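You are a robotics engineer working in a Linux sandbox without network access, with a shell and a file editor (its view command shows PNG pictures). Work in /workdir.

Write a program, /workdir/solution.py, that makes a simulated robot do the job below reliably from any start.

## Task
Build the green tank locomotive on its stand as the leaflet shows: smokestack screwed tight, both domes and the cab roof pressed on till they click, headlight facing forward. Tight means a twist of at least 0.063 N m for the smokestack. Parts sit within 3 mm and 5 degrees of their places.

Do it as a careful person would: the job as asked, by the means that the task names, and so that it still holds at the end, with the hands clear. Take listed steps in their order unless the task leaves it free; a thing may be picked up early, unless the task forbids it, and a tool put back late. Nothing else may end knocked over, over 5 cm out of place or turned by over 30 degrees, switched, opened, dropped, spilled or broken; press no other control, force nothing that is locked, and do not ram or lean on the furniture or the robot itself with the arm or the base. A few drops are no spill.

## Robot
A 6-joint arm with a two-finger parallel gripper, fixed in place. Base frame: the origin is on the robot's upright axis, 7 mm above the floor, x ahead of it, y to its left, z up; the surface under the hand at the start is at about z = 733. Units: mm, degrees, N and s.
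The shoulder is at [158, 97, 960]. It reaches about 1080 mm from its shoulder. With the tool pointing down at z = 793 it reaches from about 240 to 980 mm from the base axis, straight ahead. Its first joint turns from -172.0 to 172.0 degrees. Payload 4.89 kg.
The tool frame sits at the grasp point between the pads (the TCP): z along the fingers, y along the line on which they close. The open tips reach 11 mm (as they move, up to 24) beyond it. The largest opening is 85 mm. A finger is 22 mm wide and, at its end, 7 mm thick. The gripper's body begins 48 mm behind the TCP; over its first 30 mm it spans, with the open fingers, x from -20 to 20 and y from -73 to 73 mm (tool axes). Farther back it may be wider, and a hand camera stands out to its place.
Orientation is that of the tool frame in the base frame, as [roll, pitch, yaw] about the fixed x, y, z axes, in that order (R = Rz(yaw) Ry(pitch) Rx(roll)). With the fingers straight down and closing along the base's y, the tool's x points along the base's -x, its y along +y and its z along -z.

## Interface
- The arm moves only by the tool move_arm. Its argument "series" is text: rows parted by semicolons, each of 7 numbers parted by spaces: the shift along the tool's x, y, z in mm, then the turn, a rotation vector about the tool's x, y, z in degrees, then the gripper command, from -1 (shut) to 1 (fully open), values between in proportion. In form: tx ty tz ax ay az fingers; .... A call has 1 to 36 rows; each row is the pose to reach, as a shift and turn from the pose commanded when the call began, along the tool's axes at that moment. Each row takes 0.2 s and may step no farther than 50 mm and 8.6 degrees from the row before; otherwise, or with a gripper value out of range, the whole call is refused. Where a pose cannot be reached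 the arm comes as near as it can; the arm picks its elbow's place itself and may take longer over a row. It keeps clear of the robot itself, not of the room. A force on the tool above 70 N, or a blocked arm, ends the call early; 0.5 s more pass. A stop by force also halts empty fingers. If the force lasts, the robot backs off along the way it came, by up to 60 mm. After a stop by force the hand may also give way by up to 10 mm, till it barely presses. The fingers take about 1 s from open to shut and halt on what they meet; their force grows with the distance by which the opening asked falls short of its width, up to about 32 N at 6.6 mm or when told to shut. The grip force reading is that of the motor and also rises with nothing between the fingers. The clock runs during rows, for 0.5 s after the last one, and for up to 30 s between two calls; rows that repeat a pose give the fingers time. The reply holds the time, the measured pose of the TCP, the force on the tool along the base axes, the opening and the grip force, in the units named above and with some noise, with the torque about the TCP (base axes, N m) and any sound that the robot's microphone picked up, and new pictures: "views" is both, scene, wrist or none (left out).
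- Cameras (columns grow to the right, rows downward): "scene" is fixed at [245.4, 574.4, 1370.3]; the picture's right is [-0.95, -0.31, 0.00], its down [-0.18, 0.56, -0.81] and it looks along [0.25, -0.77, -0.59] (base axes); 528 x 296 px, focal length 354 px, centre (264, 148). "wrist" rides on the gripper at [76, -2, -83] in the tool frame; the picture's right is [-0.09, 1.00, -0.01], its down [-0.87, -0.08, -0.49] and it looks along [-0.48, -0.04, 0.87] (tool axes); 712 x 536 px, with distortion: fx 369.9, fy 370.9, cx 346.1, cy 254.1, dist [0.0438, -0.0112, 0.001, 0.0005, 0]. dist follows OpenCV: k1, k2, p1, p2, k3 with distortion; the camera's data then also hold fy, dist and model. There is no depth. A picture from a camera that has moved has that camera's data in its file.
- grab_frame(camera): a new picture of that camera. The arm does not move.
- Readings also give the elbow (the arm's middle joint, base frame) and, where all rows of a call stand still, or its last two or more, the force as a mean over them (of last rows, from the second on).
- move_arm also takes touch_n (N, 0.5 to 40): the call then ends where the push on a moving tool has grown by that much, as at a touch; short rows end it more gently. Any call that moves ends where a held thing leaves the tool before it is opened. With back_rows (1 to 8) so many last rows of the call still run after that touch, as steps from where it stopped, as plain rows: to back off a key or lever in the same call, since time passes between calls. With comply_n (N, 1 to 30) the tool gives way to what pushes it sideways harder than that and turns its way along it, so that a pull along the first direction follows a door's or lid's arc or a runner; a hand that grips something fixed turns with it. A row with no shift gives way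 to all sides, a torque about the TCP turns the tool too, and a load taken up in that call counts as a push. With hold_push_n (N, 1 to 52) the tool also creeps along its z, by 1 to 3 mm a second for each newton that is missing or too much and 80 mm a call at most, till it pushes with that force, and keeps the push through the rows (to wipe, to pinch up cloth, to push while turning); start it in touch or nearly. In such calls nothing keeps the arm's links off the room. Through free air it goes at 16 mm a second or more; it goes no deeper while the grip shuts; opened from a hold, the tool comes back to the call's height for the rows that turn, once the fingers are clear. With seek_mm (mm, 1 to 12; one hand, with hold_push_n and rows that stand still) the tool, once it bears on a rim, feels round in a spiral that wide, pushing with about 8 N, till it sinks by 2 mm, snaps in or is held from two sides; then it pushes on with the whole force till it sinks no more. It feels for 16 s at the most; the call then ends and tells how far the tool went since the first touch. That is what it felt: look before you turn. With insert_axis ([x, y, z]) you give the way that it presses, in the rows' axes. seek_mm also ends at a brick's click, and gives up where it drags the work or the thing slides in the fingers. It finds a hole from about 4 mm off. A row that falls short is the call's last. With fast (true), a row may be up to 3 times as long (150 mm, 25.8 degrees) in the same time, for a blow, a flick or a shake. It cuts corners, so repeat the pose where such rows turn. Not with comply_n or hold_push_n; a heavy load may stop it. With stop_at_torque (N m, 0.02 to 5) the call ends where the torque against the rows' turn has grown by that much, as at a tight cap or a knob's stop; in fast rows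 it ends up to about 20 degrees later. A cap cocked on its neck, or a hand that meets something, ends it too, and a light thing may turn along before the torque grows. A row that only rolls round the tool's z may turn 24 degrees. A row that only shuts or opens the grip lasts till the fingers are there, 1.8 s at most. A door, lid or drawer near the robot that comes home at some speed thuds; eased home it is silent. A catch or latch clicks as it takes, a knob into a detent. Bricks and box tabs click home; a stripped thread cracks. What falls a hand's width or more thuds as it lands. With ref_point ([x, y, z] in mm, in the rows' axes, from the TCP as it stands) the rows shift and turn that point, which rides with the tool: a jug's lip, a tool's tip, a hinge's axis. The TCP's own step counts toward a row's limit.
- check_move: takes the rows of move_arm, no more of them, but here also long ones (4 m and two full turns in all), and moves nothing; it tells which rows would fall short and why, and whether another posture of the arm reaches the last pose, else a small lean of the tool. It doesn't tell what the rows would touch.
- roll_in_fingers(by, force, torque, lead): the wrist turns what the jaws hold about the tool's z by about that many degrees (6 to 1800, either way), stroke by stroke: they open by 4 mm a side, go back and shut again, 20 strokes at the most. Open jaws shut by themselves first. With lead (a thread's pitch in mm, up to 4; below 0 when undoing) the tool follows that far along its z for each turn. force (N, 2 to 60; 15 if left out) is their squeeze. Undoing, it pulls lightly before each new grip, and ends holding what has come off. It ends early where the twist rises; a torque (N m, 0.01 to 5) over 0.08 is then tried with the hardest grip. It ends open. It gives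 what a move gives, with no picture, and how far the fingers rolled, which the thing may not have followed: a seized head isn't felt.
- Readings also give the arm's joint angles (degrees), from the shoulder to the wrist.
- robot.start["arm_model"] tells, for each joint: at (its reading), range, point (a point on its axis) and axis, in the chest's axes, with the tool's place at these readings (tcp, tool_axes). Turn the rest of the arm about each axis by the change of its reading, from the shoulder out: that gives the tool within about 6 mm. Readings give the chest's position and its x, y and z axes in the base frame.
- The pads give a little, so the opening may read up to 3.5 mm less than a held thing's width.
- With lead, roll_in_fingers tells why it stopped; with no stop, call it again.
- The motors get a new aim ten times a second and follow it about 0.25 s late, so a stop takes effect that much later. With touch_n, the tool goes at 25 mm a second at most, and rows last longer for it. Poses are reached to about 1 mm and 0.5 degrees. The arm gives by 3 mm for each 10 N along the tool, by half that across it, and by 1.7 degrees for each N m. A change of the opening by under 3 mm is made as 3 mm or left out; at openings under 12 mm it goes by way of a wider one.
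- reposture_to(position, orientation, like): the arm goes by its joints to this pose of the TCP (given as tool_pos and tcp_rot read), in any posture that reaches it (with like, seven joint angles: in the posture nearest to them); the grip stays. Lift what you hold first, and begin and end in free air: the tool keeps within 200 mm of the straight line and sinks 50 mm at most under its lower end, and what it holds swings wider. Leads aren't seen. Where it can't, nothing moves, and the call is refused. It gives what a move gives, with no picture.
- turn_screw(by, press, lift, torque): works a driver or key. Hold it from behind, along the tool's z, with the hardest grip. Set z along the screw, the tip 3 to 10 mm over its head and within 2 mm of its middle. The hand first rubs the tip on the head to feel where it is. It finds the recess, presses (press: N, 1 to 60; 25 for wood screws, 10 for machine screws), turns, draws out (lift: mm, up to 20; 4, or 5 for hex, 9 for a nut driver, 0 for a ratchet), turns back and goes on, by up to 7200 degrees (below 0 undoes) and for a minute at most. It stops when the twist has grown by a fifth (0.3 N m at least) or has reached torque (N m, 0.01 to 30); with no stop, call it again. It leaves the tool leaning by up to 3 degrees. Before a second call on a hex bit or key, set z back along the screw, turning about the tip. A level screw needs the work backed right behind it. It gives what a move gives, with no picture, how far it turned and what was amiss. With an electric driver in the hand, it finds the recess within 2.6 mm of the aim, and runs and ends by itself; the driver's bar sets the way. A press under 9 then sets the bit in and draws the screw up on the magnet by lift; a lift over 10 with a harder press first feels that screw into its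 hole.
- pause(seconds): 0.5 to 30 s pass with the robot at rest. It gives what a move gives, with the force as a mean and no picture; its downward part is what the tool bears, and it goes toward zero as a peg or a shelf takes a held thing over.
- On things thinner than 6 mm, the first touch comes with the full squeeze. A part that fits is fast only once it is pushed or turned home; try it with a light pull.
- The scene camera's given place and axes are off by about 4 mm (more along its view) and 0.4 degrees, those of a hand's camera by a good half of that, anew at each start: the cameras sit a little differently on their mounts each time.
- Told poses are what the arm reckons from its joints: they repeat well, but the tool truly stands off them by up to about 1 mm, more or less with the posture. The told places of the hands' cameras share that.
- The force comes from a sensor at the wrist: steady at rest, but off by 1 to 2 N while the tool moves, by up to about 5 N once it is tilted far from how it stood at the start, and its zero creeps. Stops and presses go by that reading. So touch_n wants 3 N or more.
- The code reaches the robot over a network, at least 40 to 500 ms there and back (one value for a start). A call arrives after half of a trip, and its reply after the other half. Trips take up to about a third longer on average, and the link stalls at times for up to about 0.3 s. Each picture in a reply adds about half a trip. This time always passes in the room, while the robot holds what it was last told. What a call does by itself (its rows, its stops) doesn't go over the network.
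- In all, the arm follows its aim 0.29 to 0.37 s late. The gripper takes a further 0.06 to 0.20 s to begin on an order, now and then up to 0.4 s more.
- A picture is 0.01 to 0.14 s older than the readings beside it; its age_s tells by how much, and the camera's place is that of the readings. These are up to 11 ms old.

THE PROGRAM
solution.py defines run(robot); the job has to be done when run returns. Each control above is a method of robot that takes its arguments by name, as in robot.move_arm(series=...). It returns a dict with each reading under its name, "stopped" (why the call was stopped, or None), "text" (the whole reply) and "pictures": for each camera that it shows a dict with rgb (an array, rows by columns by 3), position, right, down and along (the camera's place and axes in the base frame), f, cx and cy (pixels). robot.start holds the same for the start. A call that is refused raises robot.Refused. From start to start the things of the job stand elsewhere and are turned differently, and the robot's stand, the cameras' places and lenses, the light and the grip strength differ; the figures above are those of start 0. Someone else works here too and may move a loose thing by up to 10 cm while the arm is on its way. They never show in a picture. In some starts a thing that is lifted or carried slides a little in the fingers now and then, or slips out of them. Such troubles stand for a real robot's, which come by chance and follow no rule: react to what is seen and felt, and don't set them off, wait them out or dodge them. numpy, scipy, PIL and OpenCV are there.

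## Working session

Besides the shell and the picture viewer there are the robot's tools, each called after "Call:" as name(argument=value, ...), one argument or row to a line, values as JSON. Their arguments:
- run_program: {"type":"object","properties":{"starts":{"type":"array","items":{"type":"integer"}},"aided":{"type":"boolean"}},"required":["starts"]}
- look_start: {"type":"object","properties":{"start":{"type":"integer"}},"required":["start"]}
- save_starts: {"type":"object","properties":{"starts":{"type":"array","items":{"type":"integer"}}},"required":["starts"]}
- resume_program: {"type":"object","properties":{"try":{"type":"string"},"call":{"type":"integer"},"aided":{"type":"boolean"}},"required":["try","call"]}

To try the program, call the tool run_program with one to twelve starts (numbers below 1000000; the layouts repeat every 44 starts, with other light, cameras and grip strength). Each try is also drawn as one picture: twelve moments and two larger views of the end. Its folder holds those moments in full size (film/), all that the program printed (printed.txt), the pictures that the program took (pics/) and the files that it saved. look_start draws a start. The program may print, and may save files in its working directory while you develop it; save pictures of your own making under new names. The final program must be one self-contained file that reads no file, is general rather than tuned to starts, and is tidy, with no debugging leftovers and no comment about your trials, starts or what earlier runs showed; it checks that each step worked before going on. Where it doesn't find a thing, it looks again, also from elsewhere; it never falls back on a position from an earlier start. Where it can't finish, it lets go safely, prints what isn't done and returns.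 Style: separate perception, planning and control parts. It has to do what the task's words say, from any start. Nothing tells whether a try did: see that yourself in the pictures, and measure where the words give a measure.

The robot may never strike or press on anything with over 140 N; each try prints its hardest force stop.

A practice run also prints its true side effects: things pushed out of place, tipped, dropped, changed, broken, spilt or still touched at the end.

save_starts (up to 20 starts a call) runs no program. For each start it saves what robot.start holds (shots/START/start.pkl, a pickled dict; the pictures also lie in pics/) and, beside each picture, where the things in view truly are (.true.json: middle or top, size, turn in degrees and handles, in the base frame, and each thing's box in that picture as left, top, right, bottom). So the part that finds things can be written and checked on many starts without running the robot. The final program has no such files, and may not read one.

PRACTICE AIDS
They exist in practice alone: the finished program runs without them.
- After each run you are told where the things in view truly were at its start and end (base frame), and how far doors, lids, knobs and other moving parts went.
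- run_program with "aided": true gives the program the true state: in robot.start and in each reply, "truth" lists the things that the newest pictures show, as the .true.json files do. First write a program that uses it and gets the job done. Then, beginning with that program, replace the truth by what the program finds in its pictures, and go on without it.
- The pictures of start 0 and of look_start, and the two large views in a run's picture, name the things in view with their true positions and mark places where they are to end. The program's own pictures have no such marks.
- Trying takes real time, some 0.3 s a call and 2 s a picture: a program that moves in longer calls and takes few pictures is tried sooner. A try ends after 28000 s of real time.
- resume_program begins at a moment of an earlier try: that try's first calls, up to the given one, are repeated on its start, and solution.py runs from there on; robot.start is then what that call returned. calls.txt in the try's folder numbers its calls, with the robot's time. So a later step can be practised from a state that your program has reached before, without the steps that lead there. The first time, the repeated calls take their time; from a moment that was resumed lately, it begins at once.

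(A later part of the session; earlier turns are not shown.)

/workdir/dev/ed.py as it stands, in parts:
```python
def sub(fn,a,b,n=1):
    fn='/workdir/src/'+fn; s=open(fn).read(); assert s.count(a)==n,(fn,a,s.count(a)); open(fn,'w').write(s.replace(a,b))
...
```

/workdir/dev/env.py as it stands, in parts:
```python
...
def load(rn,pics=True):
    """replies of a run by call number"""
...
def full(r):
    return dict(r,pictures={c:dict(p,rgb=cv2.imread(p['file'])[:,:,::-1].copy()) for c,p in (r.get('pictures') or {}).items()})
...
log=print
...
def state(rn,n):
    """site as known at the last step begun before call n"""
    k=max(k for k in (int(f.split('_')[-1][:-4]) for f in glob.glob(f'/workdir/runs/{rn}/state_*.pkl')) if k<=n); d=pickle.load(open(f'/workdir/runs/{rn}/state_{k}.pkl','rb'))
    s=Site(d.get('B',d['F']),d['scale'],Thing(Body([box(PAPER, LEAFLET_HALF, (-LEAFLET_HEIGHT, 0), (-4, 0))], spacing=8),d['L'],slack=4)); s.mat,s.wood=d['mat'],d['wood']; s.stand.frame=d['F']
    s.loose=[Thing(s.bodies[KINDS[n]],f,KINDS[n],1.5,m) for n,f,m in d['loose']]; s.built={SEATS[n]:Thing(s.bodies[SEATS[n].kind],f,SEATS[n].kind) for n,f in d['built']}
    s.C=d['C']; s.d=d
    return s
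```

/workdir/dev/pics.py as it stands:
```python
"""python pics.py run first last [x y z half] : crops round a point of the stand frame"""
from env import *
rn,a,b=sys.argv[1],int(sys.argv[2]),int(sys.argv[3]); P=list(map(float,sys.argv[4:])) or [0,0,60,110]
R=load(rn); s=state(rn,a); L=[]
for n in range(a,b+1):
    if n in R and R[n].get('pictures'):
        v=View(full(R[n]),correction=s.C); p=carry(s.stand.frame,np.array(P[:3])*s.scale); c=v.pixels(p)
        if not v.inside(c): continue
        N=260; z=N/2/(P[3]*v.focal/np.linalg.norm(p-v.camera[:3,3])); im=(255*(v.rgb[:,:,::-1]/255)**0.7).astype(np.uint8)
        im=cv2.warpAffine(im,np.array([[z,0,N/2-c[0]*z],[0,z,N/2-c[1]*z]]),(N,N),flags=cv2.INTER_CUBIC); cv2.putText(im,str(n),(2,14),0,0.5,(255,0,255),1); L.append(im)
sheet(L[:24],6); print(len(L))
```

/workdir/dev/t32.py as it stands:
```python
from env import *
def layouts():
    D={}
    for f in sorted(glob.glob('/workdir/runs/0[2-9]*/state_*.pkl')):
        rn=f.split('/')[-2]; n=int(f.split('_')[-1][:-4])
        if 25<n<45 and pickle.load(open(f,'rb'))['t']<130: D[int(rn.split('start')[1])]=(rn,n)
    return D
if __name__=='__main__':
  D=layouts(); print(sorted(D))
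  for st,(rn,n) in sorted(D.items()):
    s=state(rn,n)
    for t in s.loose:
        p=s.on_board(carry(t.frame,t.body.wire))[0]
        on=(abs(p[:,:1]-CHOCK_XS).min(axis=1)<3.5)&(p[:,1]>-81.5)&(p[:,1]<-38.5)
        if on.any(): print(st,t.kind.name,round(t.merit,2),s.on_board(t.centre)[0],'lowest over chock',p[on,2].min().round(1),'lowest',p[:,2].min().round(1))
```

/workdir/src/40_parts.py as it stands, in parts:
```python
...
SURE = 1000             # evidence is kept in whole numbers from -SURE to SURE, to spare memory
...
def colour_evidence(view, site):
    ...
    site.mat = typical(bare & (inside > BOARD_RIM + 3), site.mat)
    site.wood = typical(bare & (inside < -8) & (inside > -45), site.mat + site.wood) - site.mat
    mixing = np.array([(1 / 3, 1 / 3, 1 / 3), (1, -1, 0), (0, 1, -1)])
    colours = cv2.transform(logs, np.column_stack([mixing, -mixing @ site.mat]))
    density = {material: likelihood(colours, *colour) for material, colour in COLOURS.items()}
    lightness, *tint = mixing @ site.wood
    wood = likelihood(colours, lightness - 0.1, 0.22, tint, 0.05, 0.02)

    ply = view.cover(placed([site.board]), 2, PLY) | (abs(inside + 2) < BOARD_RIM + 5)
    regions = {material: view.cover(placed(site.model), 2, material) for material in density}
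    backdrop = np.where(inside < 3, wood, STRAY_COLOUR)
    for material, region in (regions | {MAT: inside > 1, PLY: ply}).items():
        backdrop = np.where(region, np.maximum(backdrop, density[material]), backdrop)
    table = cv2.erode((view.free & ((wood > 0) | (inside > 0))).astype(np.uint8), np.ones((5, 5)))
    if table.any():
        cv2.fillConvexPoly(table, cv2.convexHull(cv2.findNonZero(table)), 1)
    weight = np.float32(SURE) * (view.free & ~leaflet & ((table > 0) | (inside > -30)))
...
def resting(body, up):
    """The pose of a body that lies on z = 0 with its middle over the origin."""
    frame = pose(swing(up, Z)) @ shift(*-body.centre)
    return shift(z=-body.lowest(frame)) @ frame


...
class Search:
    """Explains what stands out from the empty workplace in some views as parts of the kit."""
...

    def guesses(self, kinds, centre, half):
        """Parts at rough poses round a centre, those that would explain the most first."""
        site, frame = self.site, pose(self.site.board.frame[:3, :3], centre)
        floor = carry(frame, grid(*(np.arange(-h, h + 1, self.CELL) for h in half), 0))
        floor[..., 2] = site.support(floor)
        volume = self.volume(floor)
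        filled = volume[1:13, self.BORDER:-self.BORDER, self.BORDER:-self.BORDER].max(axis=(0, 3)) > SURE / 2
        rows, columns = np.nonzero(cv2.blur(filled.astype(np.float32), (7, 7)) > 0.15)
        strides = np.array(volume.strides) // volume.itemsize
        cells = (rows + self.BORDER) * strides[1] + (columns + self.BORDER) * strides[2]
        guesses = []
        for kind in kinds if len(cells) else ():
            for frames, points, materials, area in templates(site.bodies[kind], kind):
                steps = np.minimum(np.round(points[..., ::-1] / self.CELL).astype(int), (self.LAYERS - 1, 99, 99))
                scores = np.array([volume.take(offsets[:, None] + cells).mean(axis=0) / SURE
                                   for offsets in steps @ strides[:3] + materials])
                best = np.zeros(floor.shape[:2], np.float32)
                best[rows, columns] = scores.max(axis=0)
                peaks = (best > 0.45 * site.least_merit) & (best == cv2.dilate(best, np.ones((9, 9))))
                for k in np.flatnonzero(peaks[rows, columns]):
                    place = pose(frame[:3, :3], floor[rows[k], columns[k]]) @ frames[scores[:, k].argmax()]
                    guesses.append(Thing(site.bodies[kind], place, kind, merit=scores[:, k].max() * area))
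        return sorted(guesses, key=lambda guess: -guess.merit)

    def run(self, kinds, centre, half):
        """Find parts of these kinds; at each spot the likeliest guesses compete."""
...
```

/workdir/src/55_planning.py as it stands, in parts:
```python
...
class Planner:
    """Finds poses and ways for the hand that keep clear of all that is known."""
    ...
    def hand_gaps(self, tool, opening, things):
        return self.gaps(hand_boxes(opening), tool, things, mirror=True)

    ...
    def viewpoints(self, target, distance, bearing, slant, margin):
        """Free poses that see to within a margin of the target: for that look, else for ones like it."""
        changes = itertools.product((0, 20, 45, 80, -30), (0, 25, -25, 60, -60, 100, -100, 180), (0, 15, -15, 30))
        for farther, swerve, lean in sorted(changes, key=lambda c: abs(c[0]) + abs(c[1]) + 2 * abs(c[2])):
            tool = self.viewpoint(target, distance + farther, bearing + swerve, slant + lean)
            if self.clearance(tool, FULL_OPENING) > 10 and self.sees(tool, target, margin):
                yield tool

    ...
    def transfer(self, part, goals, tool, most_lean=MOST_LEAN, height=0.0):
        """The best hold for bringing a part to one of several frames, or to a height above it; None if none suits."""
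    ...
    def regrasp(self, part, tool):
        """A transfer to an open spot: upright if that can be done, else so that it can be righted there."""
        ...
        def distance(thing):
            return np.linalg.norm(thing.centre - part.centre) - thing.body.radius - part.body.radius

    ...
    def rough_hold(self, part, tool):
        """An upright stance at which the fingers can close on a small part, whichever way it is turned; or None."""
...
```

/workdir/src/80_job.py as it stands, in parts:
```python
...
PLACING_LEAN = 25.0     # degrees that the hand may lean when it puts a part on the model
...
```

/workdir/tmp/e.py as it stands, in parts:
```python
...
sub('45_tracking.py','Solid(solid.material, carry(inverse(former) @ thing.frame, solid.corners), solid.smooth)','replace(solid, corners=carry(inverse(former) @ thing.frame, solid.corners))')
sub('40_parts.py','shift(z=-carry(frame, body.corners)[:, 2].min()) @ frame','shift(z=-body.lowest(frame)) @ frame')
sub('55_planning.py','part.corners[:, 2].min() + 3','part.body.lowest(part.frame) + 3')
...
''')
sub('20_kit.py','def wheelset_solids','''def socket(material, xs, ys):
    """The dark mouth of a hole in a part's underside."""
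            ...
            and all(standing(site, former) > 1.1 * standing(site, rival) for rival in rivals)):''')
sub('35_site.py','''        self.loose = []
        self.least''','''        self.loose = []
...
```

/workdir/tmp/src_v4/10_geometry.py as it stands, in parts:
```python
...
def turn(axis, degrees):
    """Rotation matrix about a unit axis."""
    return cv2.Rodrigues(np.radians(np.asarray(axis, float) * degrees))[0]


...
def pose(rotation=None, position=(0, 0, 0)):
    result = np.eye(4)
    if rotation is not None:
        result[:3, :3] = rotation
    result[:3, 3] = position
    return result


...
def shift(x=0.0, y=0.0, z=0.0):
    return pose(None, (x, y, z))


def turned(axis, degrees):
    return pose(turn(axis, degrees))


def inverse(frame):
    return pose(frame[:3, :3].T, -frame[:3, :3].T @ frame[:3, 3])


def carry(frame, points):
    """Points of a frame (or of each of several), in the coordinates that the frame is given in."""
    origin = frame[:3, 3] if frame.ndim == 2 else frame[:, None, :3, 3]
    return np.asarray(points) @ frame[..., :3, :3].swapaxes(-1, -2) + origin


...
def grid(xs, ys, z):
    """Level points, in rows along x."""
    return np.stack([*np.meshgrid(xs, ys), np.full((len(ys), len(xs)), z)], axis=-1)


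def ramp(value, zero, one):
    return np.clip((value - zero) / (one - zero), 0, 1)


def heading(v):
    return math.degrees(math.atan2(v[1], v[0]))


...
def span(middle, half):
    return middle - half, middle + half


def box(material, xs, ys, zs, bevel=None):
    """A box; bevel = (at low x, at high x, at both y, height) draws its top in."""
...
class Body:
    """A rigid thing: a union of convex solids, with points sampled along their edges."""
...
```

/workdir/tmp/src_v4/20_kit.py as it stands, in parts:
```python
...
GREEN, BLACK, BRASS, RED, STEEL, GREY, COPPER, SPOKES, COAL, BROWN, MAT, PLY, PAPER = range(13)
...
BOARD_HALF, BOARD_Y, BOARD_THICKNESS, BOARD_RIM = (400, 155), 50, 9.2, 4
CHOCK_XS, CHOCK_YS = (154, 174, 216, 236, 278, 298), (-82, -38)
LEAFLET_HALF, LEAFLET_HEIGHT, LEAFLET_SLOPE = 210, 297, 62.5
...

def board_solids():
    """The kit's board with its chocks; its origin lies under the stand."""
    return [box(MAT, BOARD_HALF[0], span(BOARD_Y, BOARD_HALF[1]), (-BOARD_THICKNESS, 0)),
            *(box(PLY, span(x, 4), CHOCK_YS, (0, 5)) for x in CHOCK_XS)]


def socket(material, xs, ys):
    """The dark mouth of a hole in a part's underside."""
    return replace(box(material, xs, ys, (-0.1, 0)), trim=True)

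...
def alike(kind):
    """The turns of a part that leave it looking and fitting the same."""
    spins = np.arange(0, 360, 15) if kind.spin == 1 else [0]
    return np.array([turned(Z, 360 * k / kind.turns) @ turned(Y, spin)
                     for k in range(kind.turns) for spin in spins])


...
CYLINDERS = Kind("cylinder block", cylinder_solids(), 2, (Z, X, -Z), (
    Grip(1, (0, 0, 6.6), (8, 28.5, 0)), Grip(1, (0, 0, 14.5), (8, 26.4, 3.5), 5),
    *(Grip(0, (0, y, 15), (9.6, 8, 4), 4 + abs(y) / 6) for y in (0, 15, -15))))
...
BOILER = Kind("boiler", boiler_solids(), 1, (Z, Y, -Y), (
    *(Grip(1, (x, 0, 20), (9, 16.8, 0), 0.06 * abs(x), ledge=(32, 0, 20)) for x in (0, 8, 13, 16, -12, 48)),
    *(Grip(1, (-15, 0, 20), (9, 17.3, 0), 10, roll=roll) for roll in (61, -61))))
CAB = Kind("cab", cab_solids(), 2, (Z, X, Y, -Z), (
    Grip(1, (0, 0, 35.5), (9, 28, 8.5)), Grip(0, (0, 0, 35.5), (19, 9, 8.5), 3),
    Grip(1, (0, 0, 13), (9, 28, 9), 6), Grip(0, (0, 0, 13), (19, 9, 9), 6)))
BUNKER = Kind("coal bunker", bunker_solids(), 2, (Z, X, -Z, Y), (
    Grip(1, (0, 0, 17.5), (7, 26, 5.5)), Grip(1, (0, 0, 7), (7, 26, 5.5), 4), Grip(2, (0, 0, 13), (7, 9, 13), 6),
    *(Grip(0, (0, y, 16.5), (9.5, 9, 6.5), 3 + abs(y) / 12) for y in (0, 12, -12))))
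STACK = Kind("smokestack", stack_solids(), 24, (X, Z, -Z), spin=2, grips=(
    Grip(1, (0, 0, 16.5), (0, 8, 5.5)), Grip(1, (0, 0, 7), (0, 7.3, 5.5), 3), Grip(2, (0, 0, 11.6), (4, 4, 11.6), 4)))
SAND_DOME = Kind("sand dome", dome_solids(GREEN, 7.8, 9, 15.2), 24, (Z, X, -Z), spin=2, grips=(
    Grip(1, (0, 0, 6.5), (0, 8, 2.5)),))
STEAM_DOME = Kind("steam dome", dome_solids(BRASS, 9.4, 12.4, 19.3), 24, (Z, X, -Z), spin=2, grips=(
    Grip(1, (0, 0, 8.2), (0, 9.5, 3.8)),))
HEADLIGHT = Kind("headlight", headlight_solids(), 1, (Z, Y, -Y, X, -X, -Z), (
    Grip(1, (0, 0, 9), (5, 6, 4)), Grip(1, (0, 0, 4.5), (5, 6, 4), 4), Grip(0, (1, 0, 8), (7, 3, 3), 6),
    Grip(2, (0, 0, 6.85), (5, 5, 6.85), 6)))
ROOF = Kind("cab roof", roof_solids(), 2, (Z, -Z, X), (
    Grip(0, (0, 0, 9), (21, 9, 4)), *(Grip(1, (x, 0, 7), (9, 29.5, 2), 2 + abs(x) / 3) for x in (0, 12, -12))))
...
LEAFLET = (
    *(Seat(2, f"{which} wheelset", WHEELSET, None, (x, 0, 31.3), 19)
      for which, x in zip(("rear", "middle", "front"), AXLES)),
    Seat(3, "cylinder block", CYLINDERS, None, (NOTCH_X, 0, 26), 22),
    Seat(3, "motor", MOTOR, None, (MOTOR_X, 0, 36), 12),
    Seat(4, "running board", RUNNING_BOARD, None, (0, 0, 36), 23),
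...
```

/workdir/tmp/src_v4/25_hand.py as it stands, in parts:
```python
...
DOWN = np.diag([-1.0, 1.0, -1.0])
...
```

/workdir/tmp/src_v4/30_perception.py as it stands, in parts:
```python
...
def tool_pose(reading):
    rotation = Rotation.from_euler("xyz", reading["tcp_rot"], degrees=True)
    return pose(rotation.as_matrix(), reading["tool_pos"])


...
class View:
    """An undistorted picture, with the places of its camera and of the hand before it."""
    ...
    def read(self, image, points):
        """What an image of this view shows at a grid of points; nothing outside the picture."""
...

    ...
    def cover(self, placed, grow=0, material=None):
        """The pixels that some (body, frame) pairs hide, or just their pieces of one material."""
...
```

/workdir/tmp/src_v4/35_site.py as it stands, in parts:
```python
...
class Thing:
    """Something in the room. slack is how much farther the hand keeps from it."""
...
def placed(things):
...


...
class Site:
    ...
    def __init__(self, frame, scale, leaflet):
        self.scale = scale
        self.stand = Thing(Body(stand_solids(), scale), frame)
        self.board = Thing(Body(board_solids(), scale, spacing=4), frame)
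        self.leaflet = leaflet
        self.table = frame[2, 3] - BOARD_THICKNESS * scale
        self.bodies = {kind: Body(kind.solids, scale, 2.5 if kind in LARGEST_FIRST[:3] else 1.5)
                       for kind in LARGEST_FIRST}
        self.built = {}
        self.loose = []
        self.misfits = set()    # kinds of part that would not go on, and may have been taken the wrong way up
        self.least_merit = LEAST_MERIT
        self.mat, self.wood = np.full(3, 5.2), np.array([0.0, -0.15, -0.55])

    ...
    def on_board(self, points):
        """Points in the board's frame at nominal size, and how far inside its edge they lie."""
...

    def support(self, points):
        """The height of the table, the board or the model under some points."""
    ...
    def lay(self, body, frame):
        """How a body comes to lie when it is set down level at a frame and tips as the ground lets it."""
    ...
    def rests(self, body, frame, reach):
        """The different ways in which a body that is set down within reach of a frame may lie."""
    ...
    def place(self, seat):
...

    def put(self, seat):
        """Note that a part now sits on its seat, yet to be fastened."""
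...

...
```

```bash
cd /workdir/dev && python - <<'E'
from ed import sub,between
sub('20_kit.py','''def board_solids():
    """The kit's board with its chocks; its origin lies under the stand."""
    return [box(MAT, BOARD_HALF[0], span(BOARD_Y, BOARD_HALF[1]), (-BOARD_THICKNESS, 0)),
            *(box(PLY, span(x, 4), CHOCK_YS, (0, 5)) for x in CHOCK_XS)]
''','''def board_solids():
    """The kit's board; its origin lies under the stand."""
    return [box(MAT, BOARD_HALF[0], span(BOARD_Y, BOARD_HALF[1]), (-BOARD_THICKNESS, 0))]


def chock_solids():
    """The wooden strips that show on the board."""
    return [box(PLY, span(x, 4), CHOCK_YS, (0, 5)) for x in CHOCK_XS]
''')
sub('35_site.py','''        self.leaflet = leaflet
''','''        self.chocks = Thing(Body(chock_solids(), scale), frame)
        self.leaflet = leaflet
''')
sub('40_parts.py','view.cover(placed([site.board]), 2, PLY)','view.cover(placed([site.chocks]), 2)')
sub('40_parts.py','''    def guesses(self, kinds, centre, half):
        """Parts at rough poses round a centre, those that would explain the most first."""
        site, frame = self.site, pose(self.site.board.frame[:3, :3], centre)
        floor = carry(frame, grid(*(np.arange(-h, h + 1, self.CELL) for h in half), 0))
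        floor[..., 2] = site.support(floor)
        volume = self.volume(floor)
        filled = volume[1:13, self.BORDER:-self.BORDER, self.BORDER:-self.BORDER].max(axis=(0, 3)) > SURE / 2
        rows, columns = np.nonzero(cv2.blur(filled.astype(np.float32), (7, 7)) > 0.15)
''','''    def chart(self, centre, half):
        """Points on the ground round a centre, the evidence above them, and how much stands out near each."""
        frame = pose(self.site.board.frame[:3, :3], centre)
        floor = carry(frame, grid(*(np.arange(-h, h + 1, self.CELL) for h in half), 0))
        floor[..., 2] = self.site.support(floor)
        volume = self.volume(floor)
        filled = volume[1:13, self.BORDER:-self.BORDER, self.BORDER:-self.BORDER].max(axis=(0, 3)) > SURE / 2
        return floor, volume, cv2.blur(filled.astype(np.float32), (7, 7))

    def unexplained(self, centre, half):
        """The spots at which something stands out besides the parts found, the plainest ones near the board first."""
        floor, _, share = self.chart(centre, half)
        share = cv2.blur(share, (5, 5)) * ramp(self.site.on_board(floor)[1], -150, -35)
        while share.max() > 0.08:
            spot = floor.reshape(-1, 3)[share.argmax()]
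            log('  spot', self.site.on_board(spot)[0], share.max())  #DEV
            share[np.linalg.norm(floor - spot, axis=2) < 50] = 0
            yield spot

    def guesses(self, kinds, centre, half):
        """Parts at rough poses round a centre, those that would explain the most first."""
        site, (floor, volume, share) = self.site, self.chart(centre, half)
        rows, columns = np.nonzero(share > 0.15)
''')
sub('40_parts.py','place = pose(frame[:3, :3], floor','place = pose(site.board.frame[:3, :3], floor')
sub('40_parts.py','best > 0.45 * site.least_merit','best > GUESS * site.least_merit')
E
nproc; free -g | head -2; cat > t33.py <<'E'
import env
from env import *
from t32 import layouts
from multiprocessing import Pool
from collections import Counter
env.GUESS=float(sys.argv[1])
def one(a):
    st,(rn,n)=a; R=load(rn); s=state(rn,n); s.loose=[]; out=[]; env.log=lambda *a:out.append((tuple(a[1][:2].round().astype(int).tolist()),round(float(a[2]),2)))
    V=[View(full(R[n]),correction=s.C) for n in [n for n in R if n and R[n].get('pictures')][:8]]
    t=time.process_time(); S=Search(s,V); F=S.run(s.wanted,s.board.centre,(470,290)); t=time.process_time()-t
    c=Counter(f.kind.name for f in F); w=Counter(k.kind.name for k in LEAFLET); list(S.unexplained(s.board.centre,(490,310)))
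    return f'{st} t{t:.0f} miss {dict(w-c) or ""} extra {[(k,round(float(min(f.merit for f in F if f.kind.name==k)),2)) for k in c-w] or ""} min {min(f.merit for f in F):.2f} {len(out)} {out[:3]}'
with Pool(4) as p: print('\n'.join(p.map(one,sorted(layouts().items()),1)))
E
timeout 570 python t33.py 0.25
```

```text
2
               total        used        free      shared  buff/cache   available
Mem:               3           0           3           0           0           3
0 t16 miss  extra  min 0.45 32 [((-392, 181), 0.85), ((24, 117), 0.67), ((21, -90), 0.47)]
1 t20 miss  extra  min 0.45 31 [((-395, 182), 0.78), ((-186, 152), 0.66), ((175, 209), 0.57)]
2 t15 miss  extra  min 0.50 35 [((14, 97), 0.84), ((-436, 238), 0.64), ((-106, -173), 0.63)]
3 t15 miss  extra  min 0.57 28 [((-7, 97), 0.68), ((-84, 49), 0.53), ((-139, -63), 0.47)]
4 t17 miss  extra  min 0.48 33 [((335, 110), 0.82), ((176, 168), 0.67), ((-237, -187), 0.5)]
5 t23 miss  extra  min 0.47 38 [((-14, 117), 0.65), ((-299, 273), 0.58), ((-150, 273), 0.57)]
6 t14 miss  extra  min 0.43 21 [((-53, 110), 0.82), ((-274, 206), 0.6), ((-120, -186), 0.52)]
7 t22 miss  extra [('smokestack', 0.39)] min 0.39 39 [((-161, -67), 0.69), ((231, 181), 0.65), ((-397, 269), 0.6)]
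8 t12 miss  extra  min 0.46 20 [((-62, 106), 0.8), ((-113, 90), 0.54), ((-225, 65), 0.49)]
9 t15 miss  extra  min 0.49 29 [((2, 109), 0.67), ((-137, -181), 0.56), ((94, 194), 0.53)]
10 t14 miss  extra  min 0.46 23 [((-7, 98), 0.8), ((-390, 158), 0.8), ((-384, 13), 0.64)]
11 t16 miss  extra  min 0.54 25 [((24, 127), 0.77), ((-290, 120), 0.57), ((-250, -184), 0.55)]
12 t16 miss  extra  min 0.42 20 [((355, 159), 0.49), ((-111, 209), 0.48), ((380, -5), 0.39)]
13 t13 miss  extra  min 0.50 27 [((-42, 118), 0.84), ((-95, 127), 0.53), ((21, 112), 0.45)]
14 t16 miss  extra  min 0.47 25 [((-1, 128), 0.75), ((-401, 71), 0.52), ((52, 134), 0.47)]
15 t12 miss  extra  min 0.45 25 [((-388, 164), 0.67), ((14, 128), 0.64), ((-59, -84), 0.44)]
16 t15 miss  extra  min 0.56 25 [((50, 87), 0.86), ((-161, 170), 0.6), ((12, 49), 0.58)]
17 t14 miss  extra  min 0.51 27 [((-92, 213), 0.64), ((128, 184), 0.59), ((-272, -77), 0.58)]
18 t18 miss  extra  min 0.38 54 [((-437, 186), 0.97), ((-453, -47), 0.75), ((37, 116), 0.62)]
19 t11 miss  extra  min 0.55 23 [((28, 133), 0.65), ((248, -74), 0.54), ((-328, 169), 0.44)]
20 t14 miss  extra  min 0.54 28 [((-384, 159), 0.86), ((-313, 162), 0.75), ((17, 147), 0.64)]
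21 t15 miss  extra  min 0.48 28 [((-1, 104), 0.68), ((-388, 156), 0.67), ((-360, 83), 0.65)]
22 t16 miss  extra  min 0.59 25 [((-335, -43), 0.69), ((-4, 119), 0.67), ((50, 113), 0.43)]
23 t14 miss  extra  min 0.44 42 [((-434, 147), 0.91), ((20, 113), 0.71), ((232, 156), 0.64)]
24 t15 miss  extra  min 0.58 24 [((-390, 182), 0.88), ((5, 125), 0.64), ((-358, -90), 0.5)]
25 t56 miss  extra  min 0.46 38 [((39, 113), 0.88), ((-32, 263), 0.77), ((-84, 263), 0.77)]
26 t14 miss  extra  min 0.43 25 [((-396, 166), 0.58), ((-24, 127), 0.55), ((-270, 169), 0.41)]
27 t13 miss  extra  min 0.44 25 [((14, 98), 0.8), ((-190, 166), 0.59), ((67, 108), 0.52)]
28 t11 miss  extra  min 0.54 18 [((11, 128), 0.67), ((-220, -27), 0.55), ((-384, 180), 0.55)]
29 t20 miss  extra  min 0.40 32 [((-377, 155), 0.91), ((-36, 107), 0.81), ((-242, 271), 0.64)]
30 t11 miss  extra  min 0.58 22 [((2, 91), 0.7), ((-375, 16), 0.58), ((-394, 64), 0.43)]
31 t44 miss  extra  min 0.49 46 [((-377, 177), 0.91), ((-261, 268), 0.73), ((-208, 268), 0.73)]
35 t13 miss  extra  min 0.50 30 [((-385, 188), 0.79), ((23, 122), 0.69), ((-279, -45), 0.67)]
36 t15 miss  extra  min 0.42 24 [((190, 157), 0.64), ((-313, 224), 0.56), ((-259, -31), 0.45)]
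37 t15 miss  extra  min 0.54 22 [((323, -43), 0.65), ((-7, 113), 0.61), ((47, 103), 0.45)]
38 t15 miss  extra  min 0.54 36 [((-392, 188), 0.89), ((-26, 101), 0.78), ((-170, 52), 0.62)]
39 t14 miss  extra  min 0.57 22 [((-376, 167), 1.0), ((-43, 107), 0.72), ((-319, 149), 0.69)]
42 t12 miss  extra  min 0.41 23 [((-20, 120), 0.58), ((160, 171), 0.49), ((376, -3), 0.43)]
43 t11 miss  extra  min 0.58 27 [((-375, 175), 0.84), ((-4, 107), 0.73), ((165, 169), 0.67)]
```

```bash
cd /workdir/dev && cat ed.py; python - <<'E'
from ed import sub,between
s=open('/workdir/src/40_parts.py').read(); a=s.index('    def unexplained('); b=s.index('    def guesses(')
open('/workdir/src/40_parts.py','w').write(s[:a]+s[b:])
sub('40_parts.py','GUESS *','0.25 *')
E
sed -i 's/; list(S.unexplained(s.board.centre,(490,310)))//; s/ {len(out)} {out\[:3\]}//; s/Pool(4)/Pool(2)/; /GUESS/d' t33.py
python - <<'E'
from env import *
from t32 import layouts
T={}; P=[]
for st,(rn,n) in layouts().items():
    s=state(rn,n); lf=s.on_board(s.leaflet.frame[:3,3])[0]; o=s.on_board(np.array([0,0,s.table]))[0]
    P.append((st,*lf[:2],*o[:2],heading(s.board.frame[:3,0])))
    for t in s.loose:
        i=s.on_board(t.corners)[1]; g='mat' if i.min()>0 else 'wood' if i.max()<2 else 'edge'
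        T.setdefault(t.kind.name,{}).setdefault(g,[]).append((t.merit,*s.on_board(t.centre)[0][:2],s.stand.body.distance(carry(inverse(s.stand.frame)@t.frame,t.body.wire)*(1,1,0)+5*Z).min()))
for k,d in T.items():
    A=np.vstack([v for v in d.values()])
    print(k,{g:(len(v),round(float(min(m[0] for m in v)),2)) for g,v in d.items()},'x',A[:,1].min().round(),A[:,1].max().round(),'y',A[:,2].min().round(),A[:,2].max().round(),'stand gap',np.sort(A[:,3])[:3].round())
P=np.array(P); print(P.min(0),P.max(0),P[P[:,0]==37])
E
```

```text
def sub(fn,a,b,n=1):
    fn='/workdir/src/'+fn; s=open(fn).read(); assert s.count(a)==n,(fn,a,s.count(a)); open(fn,'w').write(s.replace(a,b))
def between(fn,a,b,new):
    fn='/workdir/src/'+fn; s=open(fn).read(); i=s.index(a); j=s.index(b,i+1) if b else len(s); open(fn,'w').write(s[:i]+new+s[j:])
running board {'mat': (34, 0.48), 'edge': (5, 0.66)} x -170.0 332.0 y 87.0 213.0 stand gap [13. 13. 13.]
boiler {'mat': (19, 0.57), 'edge': (19, 0.51), 'wood': (1, 0.59)} x -423.0 3.0 y -112.0 230.0 stand gap [18. 19. 20.]
cab {'edge': (16, 0.39), 'mat': (21, 0.46), 'wood': (2, 0.42)} x -439.0 62.0 y -103.0 228.0 stand gap [12. 13. 18.]
cab roof {'mat': (23, 0.52), 'edge': (16, 0.54)} x -415.0 -72.0 y -88.0 215.0 stand gap [21. 21. 56.]
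coal bunker {'wood': (5, 0.43), 'mat': (22, 0.66), 'edge': (12, 0.67)} x -439.0 366.0 y -126.0 228.0 stand gap [16. 19. 22.]
cylinder block {'mat': (26, 0.56), 'edge': (10, 0.52), 'wood': (3, 0.42)} x -382.0 377.0 y -131.0 222.0 stand gap [23. 31. 43.]
side tank {'edge': (17, 0.55), 'mat': (58, 0.58), 'wood': (3, 0.57)} x -125.0 389.0 y -132.0 229.0 stand gap [16. 19. 20.]
wheelset {'mat': (81, 0.45), 'edge': (31, 0.39), 'wood': (4, 0.45)} x -84.0 387.0 y -248.0 225.0 stand gap [14. 14. 16.]
sand dome {'mat': (36, 0.82), 'wood': (3, 0.53)} x -385.0 160.0 y -116.0 219.0 stand gap [18. 19. 27.]
smokestack {'mat': (24, 0.43), 'edge': (10, 0.54), 'wood': (6, 0.4)} x -426.0 171.0 y -138.0 269.0 stand gap [12. 16. 22.]
motor {'mat': (35, 0.52), 'edge': (2, 0.48)} x -169.0 377.0 y -94.0 197.0 stand gap [17. 19. 21.]
steam dome {'wood': (1, 0.69), 'mat': (37, 0.62), 'edge': (1, 0.66)} x -385.0 156.0 y -103.0 226.0 stand gap [19. 24. 27.]
headlight {'mat': (28, 0.49), 'wood': (6, 0.41), 'edge': (5, 0.54)} x -418.0 -2.0 y -128.0 221.0 stand gap [21. 31. 41.]
[   0.   -112.06 -191.84 -155.14  564.77   31.67] [  43.    133.49 -135.24   49.54  794.77   88.47] [[  37.     57.19 -161.45 -142.56  746.47   55.18]]
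```

```bash
cd /workdir/dev && cat > t34.py <<'E'
"""python t34.py count seed [redo]: planner on random placements"""
import env
from env import *
from t32 import layouts
from multiprocessing import Pool
from collections import Counter
env.log=lambda *a:0
D=sorted(layouts().items()); LEFT=(BOILER,CAB,ROOF,HEADLIGHT,STACK,SAND_DOME,STEAM_DOME)
def scene(k,bare=False):
    g=np.random.default_rng(k); st,(rn,n)=D[g.integers(len(D))]; s=state(rn,n); s.loose=[]; seat=LEAFLET[k%16]; kind=seat.kind; b=s.bodies[kind]
    while True:
        xy=np.array([g.uniform(*((-440,170) if kind in LEFT else (-440,390) if kind in (BUNKER,CYLINDERS) else (-170,390))),g.uniform(-135,230),0])
        f=s.board.frame@shift(*xy*s.scale)@turned(Z,g.uniform(0,360))@resting(b,kind.rests[0]); w=carry(f,b.wire)
        l=s.on_board(w)[0]; q=w.copy(); q[:,2]=s.leaflet.frame[2,3]; q=carry(inverse(s.leaflet.frame@turned(X,LEAFLET_SLOPE)),q)
        if np.maximum(abs(l[:,0])-118,abs(l[:,1])-38).min()>11 and np.maximum(q[:,1],abs(q[:,0])-210).min()>11 and l[:,1].max()<260: break
    part=Thing(b,s.lay(b,f),kind,1.5,1); s.loose=[part]
    for o in () if bare else LEAFLET[:k%16]: s.put(o)
    p=Planner(s.d['start']); p.site=s; p.floor=s.table
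    return st,s,p,seat,part,pose(turn(Z,s.d['bearing'])@DOWN,part.centre+150*Z)
def one(k):
    st,s,p,seat,part,tool=scene(k); t=time.process_time()
    r='direct' if p.transfer(part,s.place(seat)@alike(seat.kind),tool,PLACING_LEAN) else 'regrasp' if p.regrasp(part,tool) else 'rough' if p.rough_hold(part,tool) else 'NONE'
    if r in('NONE','rough'):
        s.built={}; r+=' early' if p.regrasp(part,tool) else ' never'
    for sw in (65,-65):
        if next(p.viewpoints(part.centre,160+0.6*part.body.radius,s.d['bearing']+sw,26,part.body.radius),None) is None: r+=' NOVIEW'
    if ' ' in r: print(k,st,seat.name,r,s.on_board(part.centre)[0].round(),round(heading(part.frame[:3,0]@s.board.frame[:3,:3])),part.frame[2,:3],round(time.process_time()-t),flush=True)
    return seat.kind.name,r
if __name__=='__main__':
    K=list(map(int,sys.argv[1].split(','))) if ',' in sys.argv[1] else range(int(sys.argv[1]),int(sys.argv[2]))
    with Pool(2) as P: print(sorted(Counter(P.map(one,K,4)).items()))
E
timeout 3000 python t34.py 0 3200 > ../tmp/t34.txt 2>&1; cat ../tmp/t34.txt
```

```text
Still running in the background as job /tmp/bash_jobs.1000/8fa576cde591 (pid 11332).
```

```bash
cd /workdir && cat tmp/t34.txt; sed -n '/^coal bunker 0/,$p' runs/042_start36/log.txt | grep -v "^  model\|former\|^  host" | cut -c1-175 | head -75; cd dev; python pics.py 042_start36 330 440 0 0 65 110
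```

```text
136 43 boiler NONE never [-397.  -92.   20.] 133 [-0.02 -0.27  0.96] 2
632 14 boiler NONE never [-412.  122.   20.] -115 [-0.11  0.    0.99] 1
1471 26 headlight rough never [-362. -117.   -1.] 47 [ 0. -0.  1.] 5
coal bunker 0 call 249 731.2
 located 0.81 [-262.76  146.86   11.98] [0.01 0.01 1.  ]
 plan 49.03 0.86 0.58 65.03 65.03 [ 0.   -0.   -1.   -4.    0.   29.15]
  grip 49.03 49.3 25.0 [ 0.4 -0.7  3.2] [0.61 0.21 0.64]
  hand [-0.43 -0.04  0.17 -0.19 -0.91  0.22] [-0.54 -0.03  0.29 -0.25 -1.05  0.18] [0.63 0.64 0.64] 
SETBACK the arm fell short of its aim (stopped in row 7: the held thing left the tool; the commanded pose is now the measured one)
coal bunker 1 call 261 764.7
  seated left side tank 1.01 2.16 0.74 877.12
  seated right side tank 0.36 1.14 0.66 815.35
  hunted [('cab roof', 0.59), ('steam dome', 0.91), ('sand dome', 0.93), ('headlight', 0.65), ('smokestack', 0.61), ('coal bunker', 0.73)]
 located 0.64 [-266.89  147.78   12.11] [-0.01  0.02  1.  ]
 plan 49.03 0.65 2.04 65.03 65.03 [-0.   -0.   -1.   -4.    0.   29.15]
  grip 49.03 49.3 25.2 [ 1.  -0.8  0.8] [ 0.18 -0.06  0.13]
  hand [-0.01 -0.01  0.24 -0.18 -0.78 -0.11] [-0.1  -0.01  0.35 -0.24 -0.83 -0.16] [0.66 0.66 0.66] 
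  hand [ 0.01  0.09 -0.01 -0.08  0.02  0.04] [-0.75  0.17  0.78 -0.12  2.96 -0.01] [0.57 0.58 0.68] 
  lowered [-0.05 -0.75 -0.63] [ 0.9 -0.5  1.2] 
  seated left side tank 0.47 0.67 0.77 931.51
  seated right side tank 0.77 1.99 0.67 811.17
  seated coal bunker 0.84 0.5 0.72 330.56
smokestack 0 call 290 843.0
 located 0.63 [  80.84 -137.79   -1.17] [1.   0.   0.03]
 regrasp 15.09 3.66 0.09 31.09 31.09 [  1.    -0.     0.   -20.97  -0.    15.56]
  grip 15.09 15.1 23.5 [ 0.2 -0.7  1.2] [ 0.32 -0.02  0.69]
  hand [-0.26 -0.29  0.04  0.01 -0.81  0.04] [-0.54 -0.3   0.35  0.   -2.77  0.13] [0.55 0.55 0.57] 
  hand [-0.02  0.24  0.01  0.01 -0.11  0.1 ] [-0.14  0.31  0.15  0.05 -0.74  0.15] [0.68 0.69 0.7 ] 
  set down -0.28
 located 0.76 [240.67 120.76   7.67] [1.   0.   0.03]
 regrasp 15.09 6.14 2.86 31.09 31.09 [  0.5   -0.    -0.87 -15.8    0.    28.93]
  grip 15.09 15.1 23.8 [2.2 0.3 3.1] [ 0.03 -0.    0.37]
  hand [-0.27 -0.17  0.09  0.29 -1.05 -0.76] [-0.39 -0.18  0.2   0.38 -1.33 -0.81] [0.74 0.74 0.74] 
  hand [-0.02  0.01  0.    0.06 -0.18 -0.03] [-0.1   0.02  0.04  0.15 -0.61 -0.07] [0.77 0.77 0.78] 
  set down 0.27
 located 0.77 [120.12 120.93  11.96] [-0. -0.  1.]
 plan 15.09 0.04 0.09 31.09 31.09 [ 0.    0.   -1.   -0.   -0.   31.34]
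  grip 15.09 14.8 19.3 [ 1.1 -0.1  1.1] [-0.22 -0.23 -0.17]
  hand [-0.15 -0.07  0.05 -0.1   0.02 -0.03] [-0.21 -0.07  0.13 -0.11  0.03 -0.04] [0.82 0.82 0.82] 
  hand [-0.02  0.09  0.01 -0.01  0.07  0.  ] [-0.09  0.12  0.11 -0.06  0.19  0.02] [0.74 0.74 0.74] 
  lowered [-0.15 -0.2   0.11] [ 1.1 -0.1  1.7] 
  seated left side tank 0.66 1.08 0.76 939.28
  seated right side tank 0.78 1.62 0.73 804.49
  seated coal bunker 1.03 1.04 0.74 341.84
  seated smokestack 0.46 0.39 0.74 608.14
  rolled None 480.0 [ 0.42 -0.16 -0.46] 
  twisted 14.8 21.5 [ 0.37 22.3 ] None [0.05, 0.2, 0.02] [ 1.5 -0.1  4. ]
  rolled None 480.0 [ 1.12 -1.16  0.54] 
  twisted 14.8 21.1 [ 0.64 22.4 ] None [0.07, 0.09, 0.0] [0.4 0.2 7.5]
  rolled the twist at the wrist rose to the torque asked for 63.0 [ 1.32 -2.56  1.24] 
  twisted 15.1 18.9 [ 0.75 22.4 ] None [0.11, 0.18, 0.0] [ 0.8 -0.8  4.3]
  rolled the twist at the wrist rose to the torque asked for 1.0 [ 1.12 -2.46 -0.16] 
  twisted 15.1 32.4 [0.36 7.4 ] stopped in row 17: the torque grew by the amount asked; the commanded pose is now the measured one [0.02, 0.19, -0.02] [ 1.2 -0.1  2.4]
  seated left side tank 0.4 1.35 0.75 997.61
  seated right side tank 0.79 2.48 0.34 718.06
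  seated right side tank 0.32 2.55 0.45 1329.22
  REASSESS 0.45 0.36 [(0.73, array([4.2, 8.4])), (0.57, array([4.2, 8.4]))]
  seated coal bunker 0.63 2.19 0.85 339.51
  seated smokestack 0.83 0.33 0.71 599.0
right side tank 0 call 385 1201.7
 undo coal bunker
  grip 49.03 48.7 22.9 [ 1.1 -0.5  2.7] [ 0.16 -0.49  0.77]
  hand [ 0.34 -0.15 -0.06  0.25  0.92 -0.1 ] [ 2.04 -0.41 -3.77  0.07  6.67 -0.02] [0.19 0.28 0.42] SLID
  hand [-0.37  0.04 -0.22  0.04 -0.11  0.03] [-2.89  0.27  4.64 -0.09 -4.36 -0.09] [0.42 0.55 0.81] SLID
  set down -0.51
 undo cab
  grip 52.81 52.8 24.7 [0.3 0.  1.9] [ 0.41 -0.11  0.74]
  hand [-0.44 -0.37 -0.01 -0.27 -0.36  0.31] [-0.47 -0.37 -0.01 -0.28 -0.39  0.33] [0.46 0.46 0.46] 
  hand [ 0.08 -0.03 -0.2   0.23  0.27 -0.17] [ 0.18 -0.04 -0.37  0.31  0.26 -0.17] [0.63 0.63 0.63] 
  set down -0.27
 located 0.58 [ -6.75 -24.55  70.89] [ 0.15 -0.08  0.99]
 plan 52.81 3.63 3.44 68.81 68.81 [-0.   -0.   -1.    0.   -7.   27.52]
  grip 52.81 52.8 25.3 [1.3 0.2 1.2] [0.4  0.36 0.4 ]
  hand [-0.06  0.26  0.26  0.01  1.43 -0.41] [-0.12  0.29  0.43 -0.07  1.81 -0.47] [0.48 0.48 0.48] 
  hand [-0.05 -0.18 -0.05  0.1   0.16  0.07] [ 0.02 -0.21 -0.06  0.28  0.47  0.22] [0.58 0.59 0.59] 
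SETBACK it has shifted in the fingers
right side tank 1 call 421 1307.5
  hand [-0.09 -0.34 -0.11  0.11  0.38  0.22] [-0.07 -0.36 -0.12  0.3   0.54  0.38] [0.75 0.75 0.75] 
22
```

View /workdir/tmp/a.jpg

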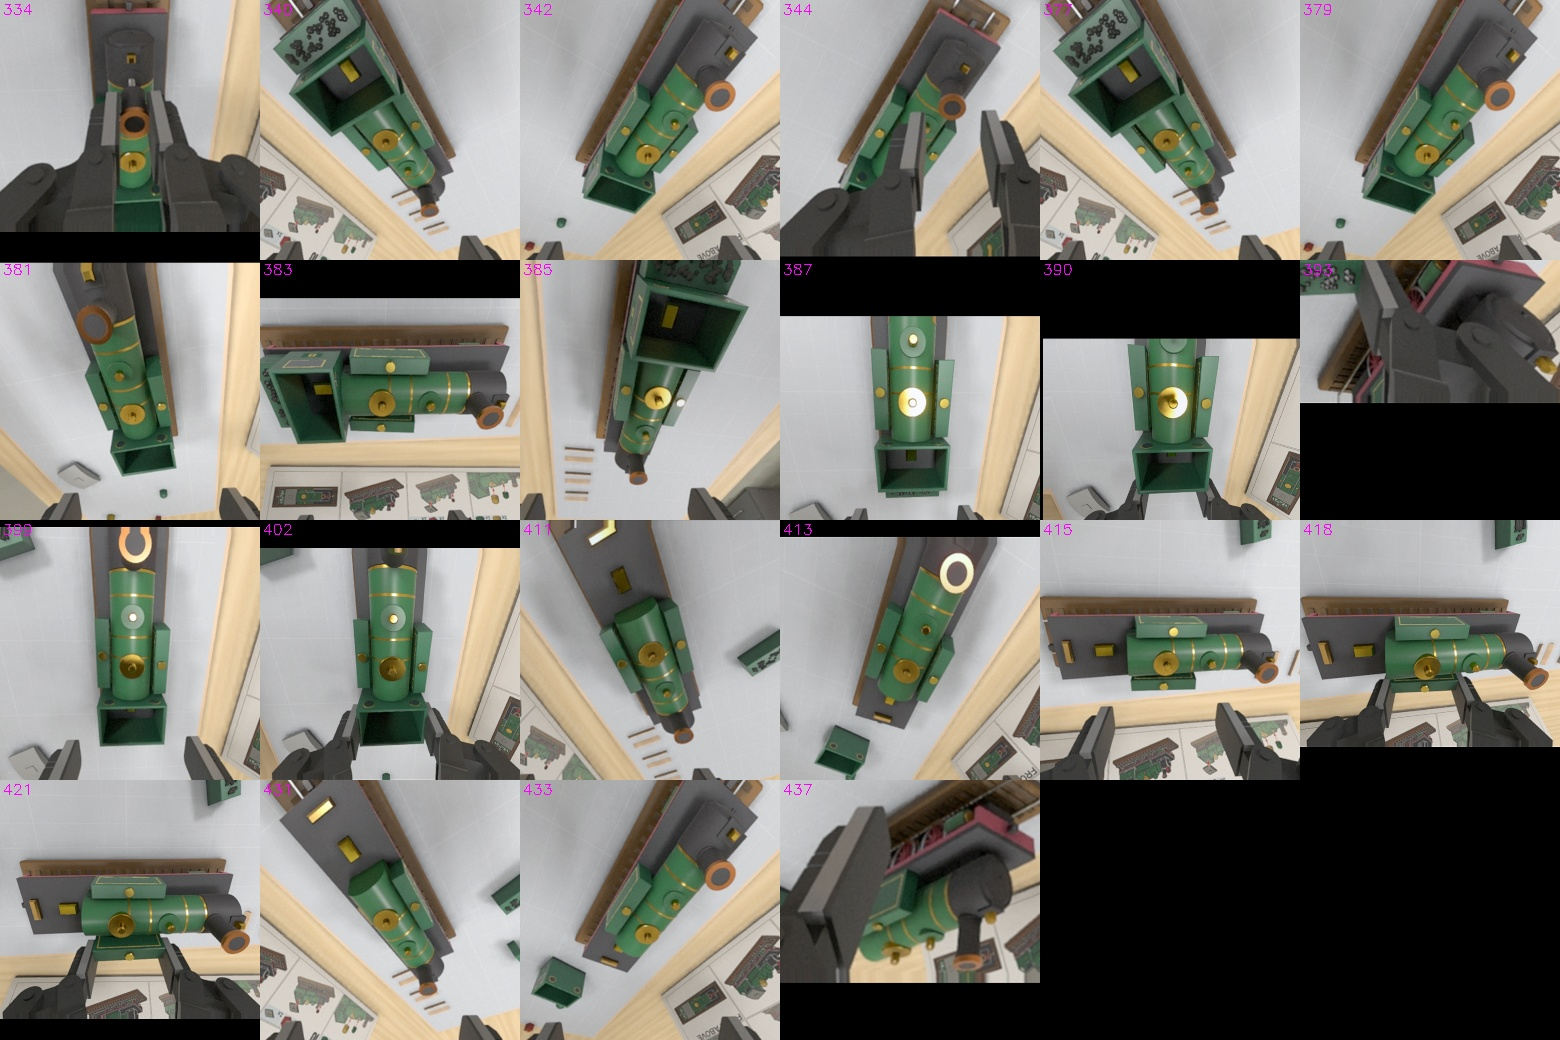

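```bash
cd /workdir && sed -n '/^ located 0.58/,$p' runs/042_start36/log.txt | sed -n '/-24.55/,$p' | grep -v "^  model\|former\|seated" | cut -c1-150; cat tmp/t34.txt; cd dev; python - <<'E'
from env import *
rn='042_start36'; R=load(rn)
for n in (421,466):
    s=state(rn,n); p=Planner(s.d['start']); p.site=s; p.floor=s.table; T=tool_pose(R[n]); seat=SEATS['right side tank']
    t=shift(z=-14)@T; print(inverse(s.stand.frame)@t, p.hand_gaps(t,68.8,s.model), p.hand_gaps(t,53,s.model))
E
```

```text
 located 0.58 [ -6.75 -24.55  70.89] [ 0.15 -0.08  0.99]
 plan 52.81 3.63 3.44 68.81 68.81 [-0.   -0.   -1.    0.   -7.   27.52]
  grip 52.81 52.8 25.3 [1.3 0.2 1.2] [0.4  0.36 0.4 ]
  hand [-0.06  0.26  0.26  0.01  1.43 -0.41] [-0.12  0.29  0.43 -0.07  1.81 -0.47] [0.48 0.48 0.48] 
  hand [-0.05 -0.18 -0.05  0.1   0.16  0.07] [ 0.02 -0.21 -0.06  0.28  0.47  0.22] [0.58 0.59 0.59] 
  host [ 0.34  0.57  0.22 -0.33 -0.08  0.38] [   0.71 2170.56]
SETBACK it has shifted in the fingers
right side tank 1 call 421 1307.5
  hand [-0.09 -0.34 -0.11  0.11  0.38  0.22] [-0.07 -0.36 -0.12  0.3   0.54  0.38] [0.75 0.75 0.75] 
  set down -1.25
 located 0.8 [210.04 106.55  14.58] [-0.  0.  1.]
 plan 52.81 0.38 4.93 68.81 68.81 [-0.   -0.   -1.   -0.   -7.   27.52]
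  grip 52.81 52.8 24.6 [ 0.8 -0.1  2.3] [ 0.37 -0.03  0.28]
  hand [-0.61 -0.29 -0.02 -0.19  0.84 -0.01] [-0.65 -0.3   0.03 -0.29  0.9  -0.09] [0.75 0.75 0.75] 
SETBACK the arm fell short of its aim (stopped in row 10: the held thing left the tool; the commanded pose is now the measured one)
right side tank 2 call 445 1374.6
  hunted [('cab roof', 0.65), ('steam dome', 0.91), ('sand dome', 0.93), ('headlight', 0.65), ('coal bunker', 0.74), ('cab', 1.0), ('side tank', 0.7)]
 located 0.78 [168.67  83.15  14.34] [ 0.01 -0.01  1.  ]
 plan 52.81 0.75 6.42 68.81 68.81 [-0.   -0.   -1.   -0.   -7.   27.52]
  grip 52.81 52.8 24.9 [1.2 0.3 1.9] [0.17 0.03 0.28]
  hand [-0.58  0.05 -0.14 -0.03  1.03  0.03] [-0.59  0.05 -0.12 -0.07  1.08  0.01] [0.76 0.76 0.76] 
  hand [ 0.04 -0.24  0.24 -0.03 -0.14  0.08] [-0.19 -0.28  0.52  0.01 -0.15  0.11] [0.58 0.58 0.58] 
  host [ 0.17  0.72  0.21 -0.36 -0.09  0.31] [   0.7 2158.1]
SETBACK it has shifted in the fingers
right side tank 3 call 466 1428.1
  hand [-0.16  0.11  0.1   0.01  0.06 -0.  ] [-0.33  0.13  0.34 -0.01  0.19 -0.02] [0.74 0.74 0.74] 
  set down -0.89
 located 0.68 [209.8  105.35  14.61] [ 0.01 -0.    1.  ]
 plan 52.81 0.58 7.92 68.81 68.81 [-0.   -0.   -1.   -0.   -7.   27.52]
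  grip 52.81 52.8 25.0 [ 0.5 -0.6  1.7] [-0.07 -0.06 -0.32]
  hand [-0.55 -0.04  0.13  0.28  1.13 -0.02] [-0.61 -0.04  0.22  0.29  1.21 -0.02] [0.76 0.76 0.76] 
  hand [-0.06  0.21 -0.02  0.02  0.05 -0.08] [-0.1   0.24  0.02 -0.07  0.04 -0.15] [0.59 0.59 0.59] 
  host [ 0.29  0.42  0.29 -0.34 -0.09  0.27] [   0.7  2173.92]
SETBACK it has shifted in the fingers
  hand [ 0.12 -0.22  0.12 -0.01  0.03  0.03] [ 0.1  -0.24  0.17 -0.04  0.1   0.01] [0.75 0.74 0.74] 
  set down -1.37
END 500 1498.02 MB 328 cpu 89.87
136 43 boiler NONE never [-397.  -92.   20.] 133 [-0.02 -0.27  0.96] 2
632 14 boiler NONE never [-412.  122.   20.] -115 [-0.11  0.    0.99] 1
1471 26 headlight rough never [-362. -117.   -1.] 47 [ 0. -0.  1.] 5
[[  0.01   1.     0.01  -2.34]
 [  1.    -0.01  -0.03 -29.36]
 [ -0.03   0.01  -1.    77.03]
 [  0.     0.     0.     1.  ]] [68.39 13.92 15.8  19.76 16.22 17.47 15.65 10.36 25.58  2.69 -7.64 12.61  1.19] [64.65 10.42 12.02 14.3  12.44 22.57 11.2   6.9  25.72  2.75 -8.69 20.13  1.71]
[[ -0.     1.    -0.01  -2.08]
 [  1.     0.    -0.02 -28.65]
 [ -0.02  -0.01  -1.    77.43]
 [  0.     0.     0.     1.  ]] [68.81 13.18 16.69 19.76 16.29 17.71 15.86 10.95 25.17  1.9  -6.59 14.08  0.19] [65.08 10.95 12.91 14.69 12.51 22.53 11.3   7.4  25.23  1.9  -8.33 20.37  0.81]
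```

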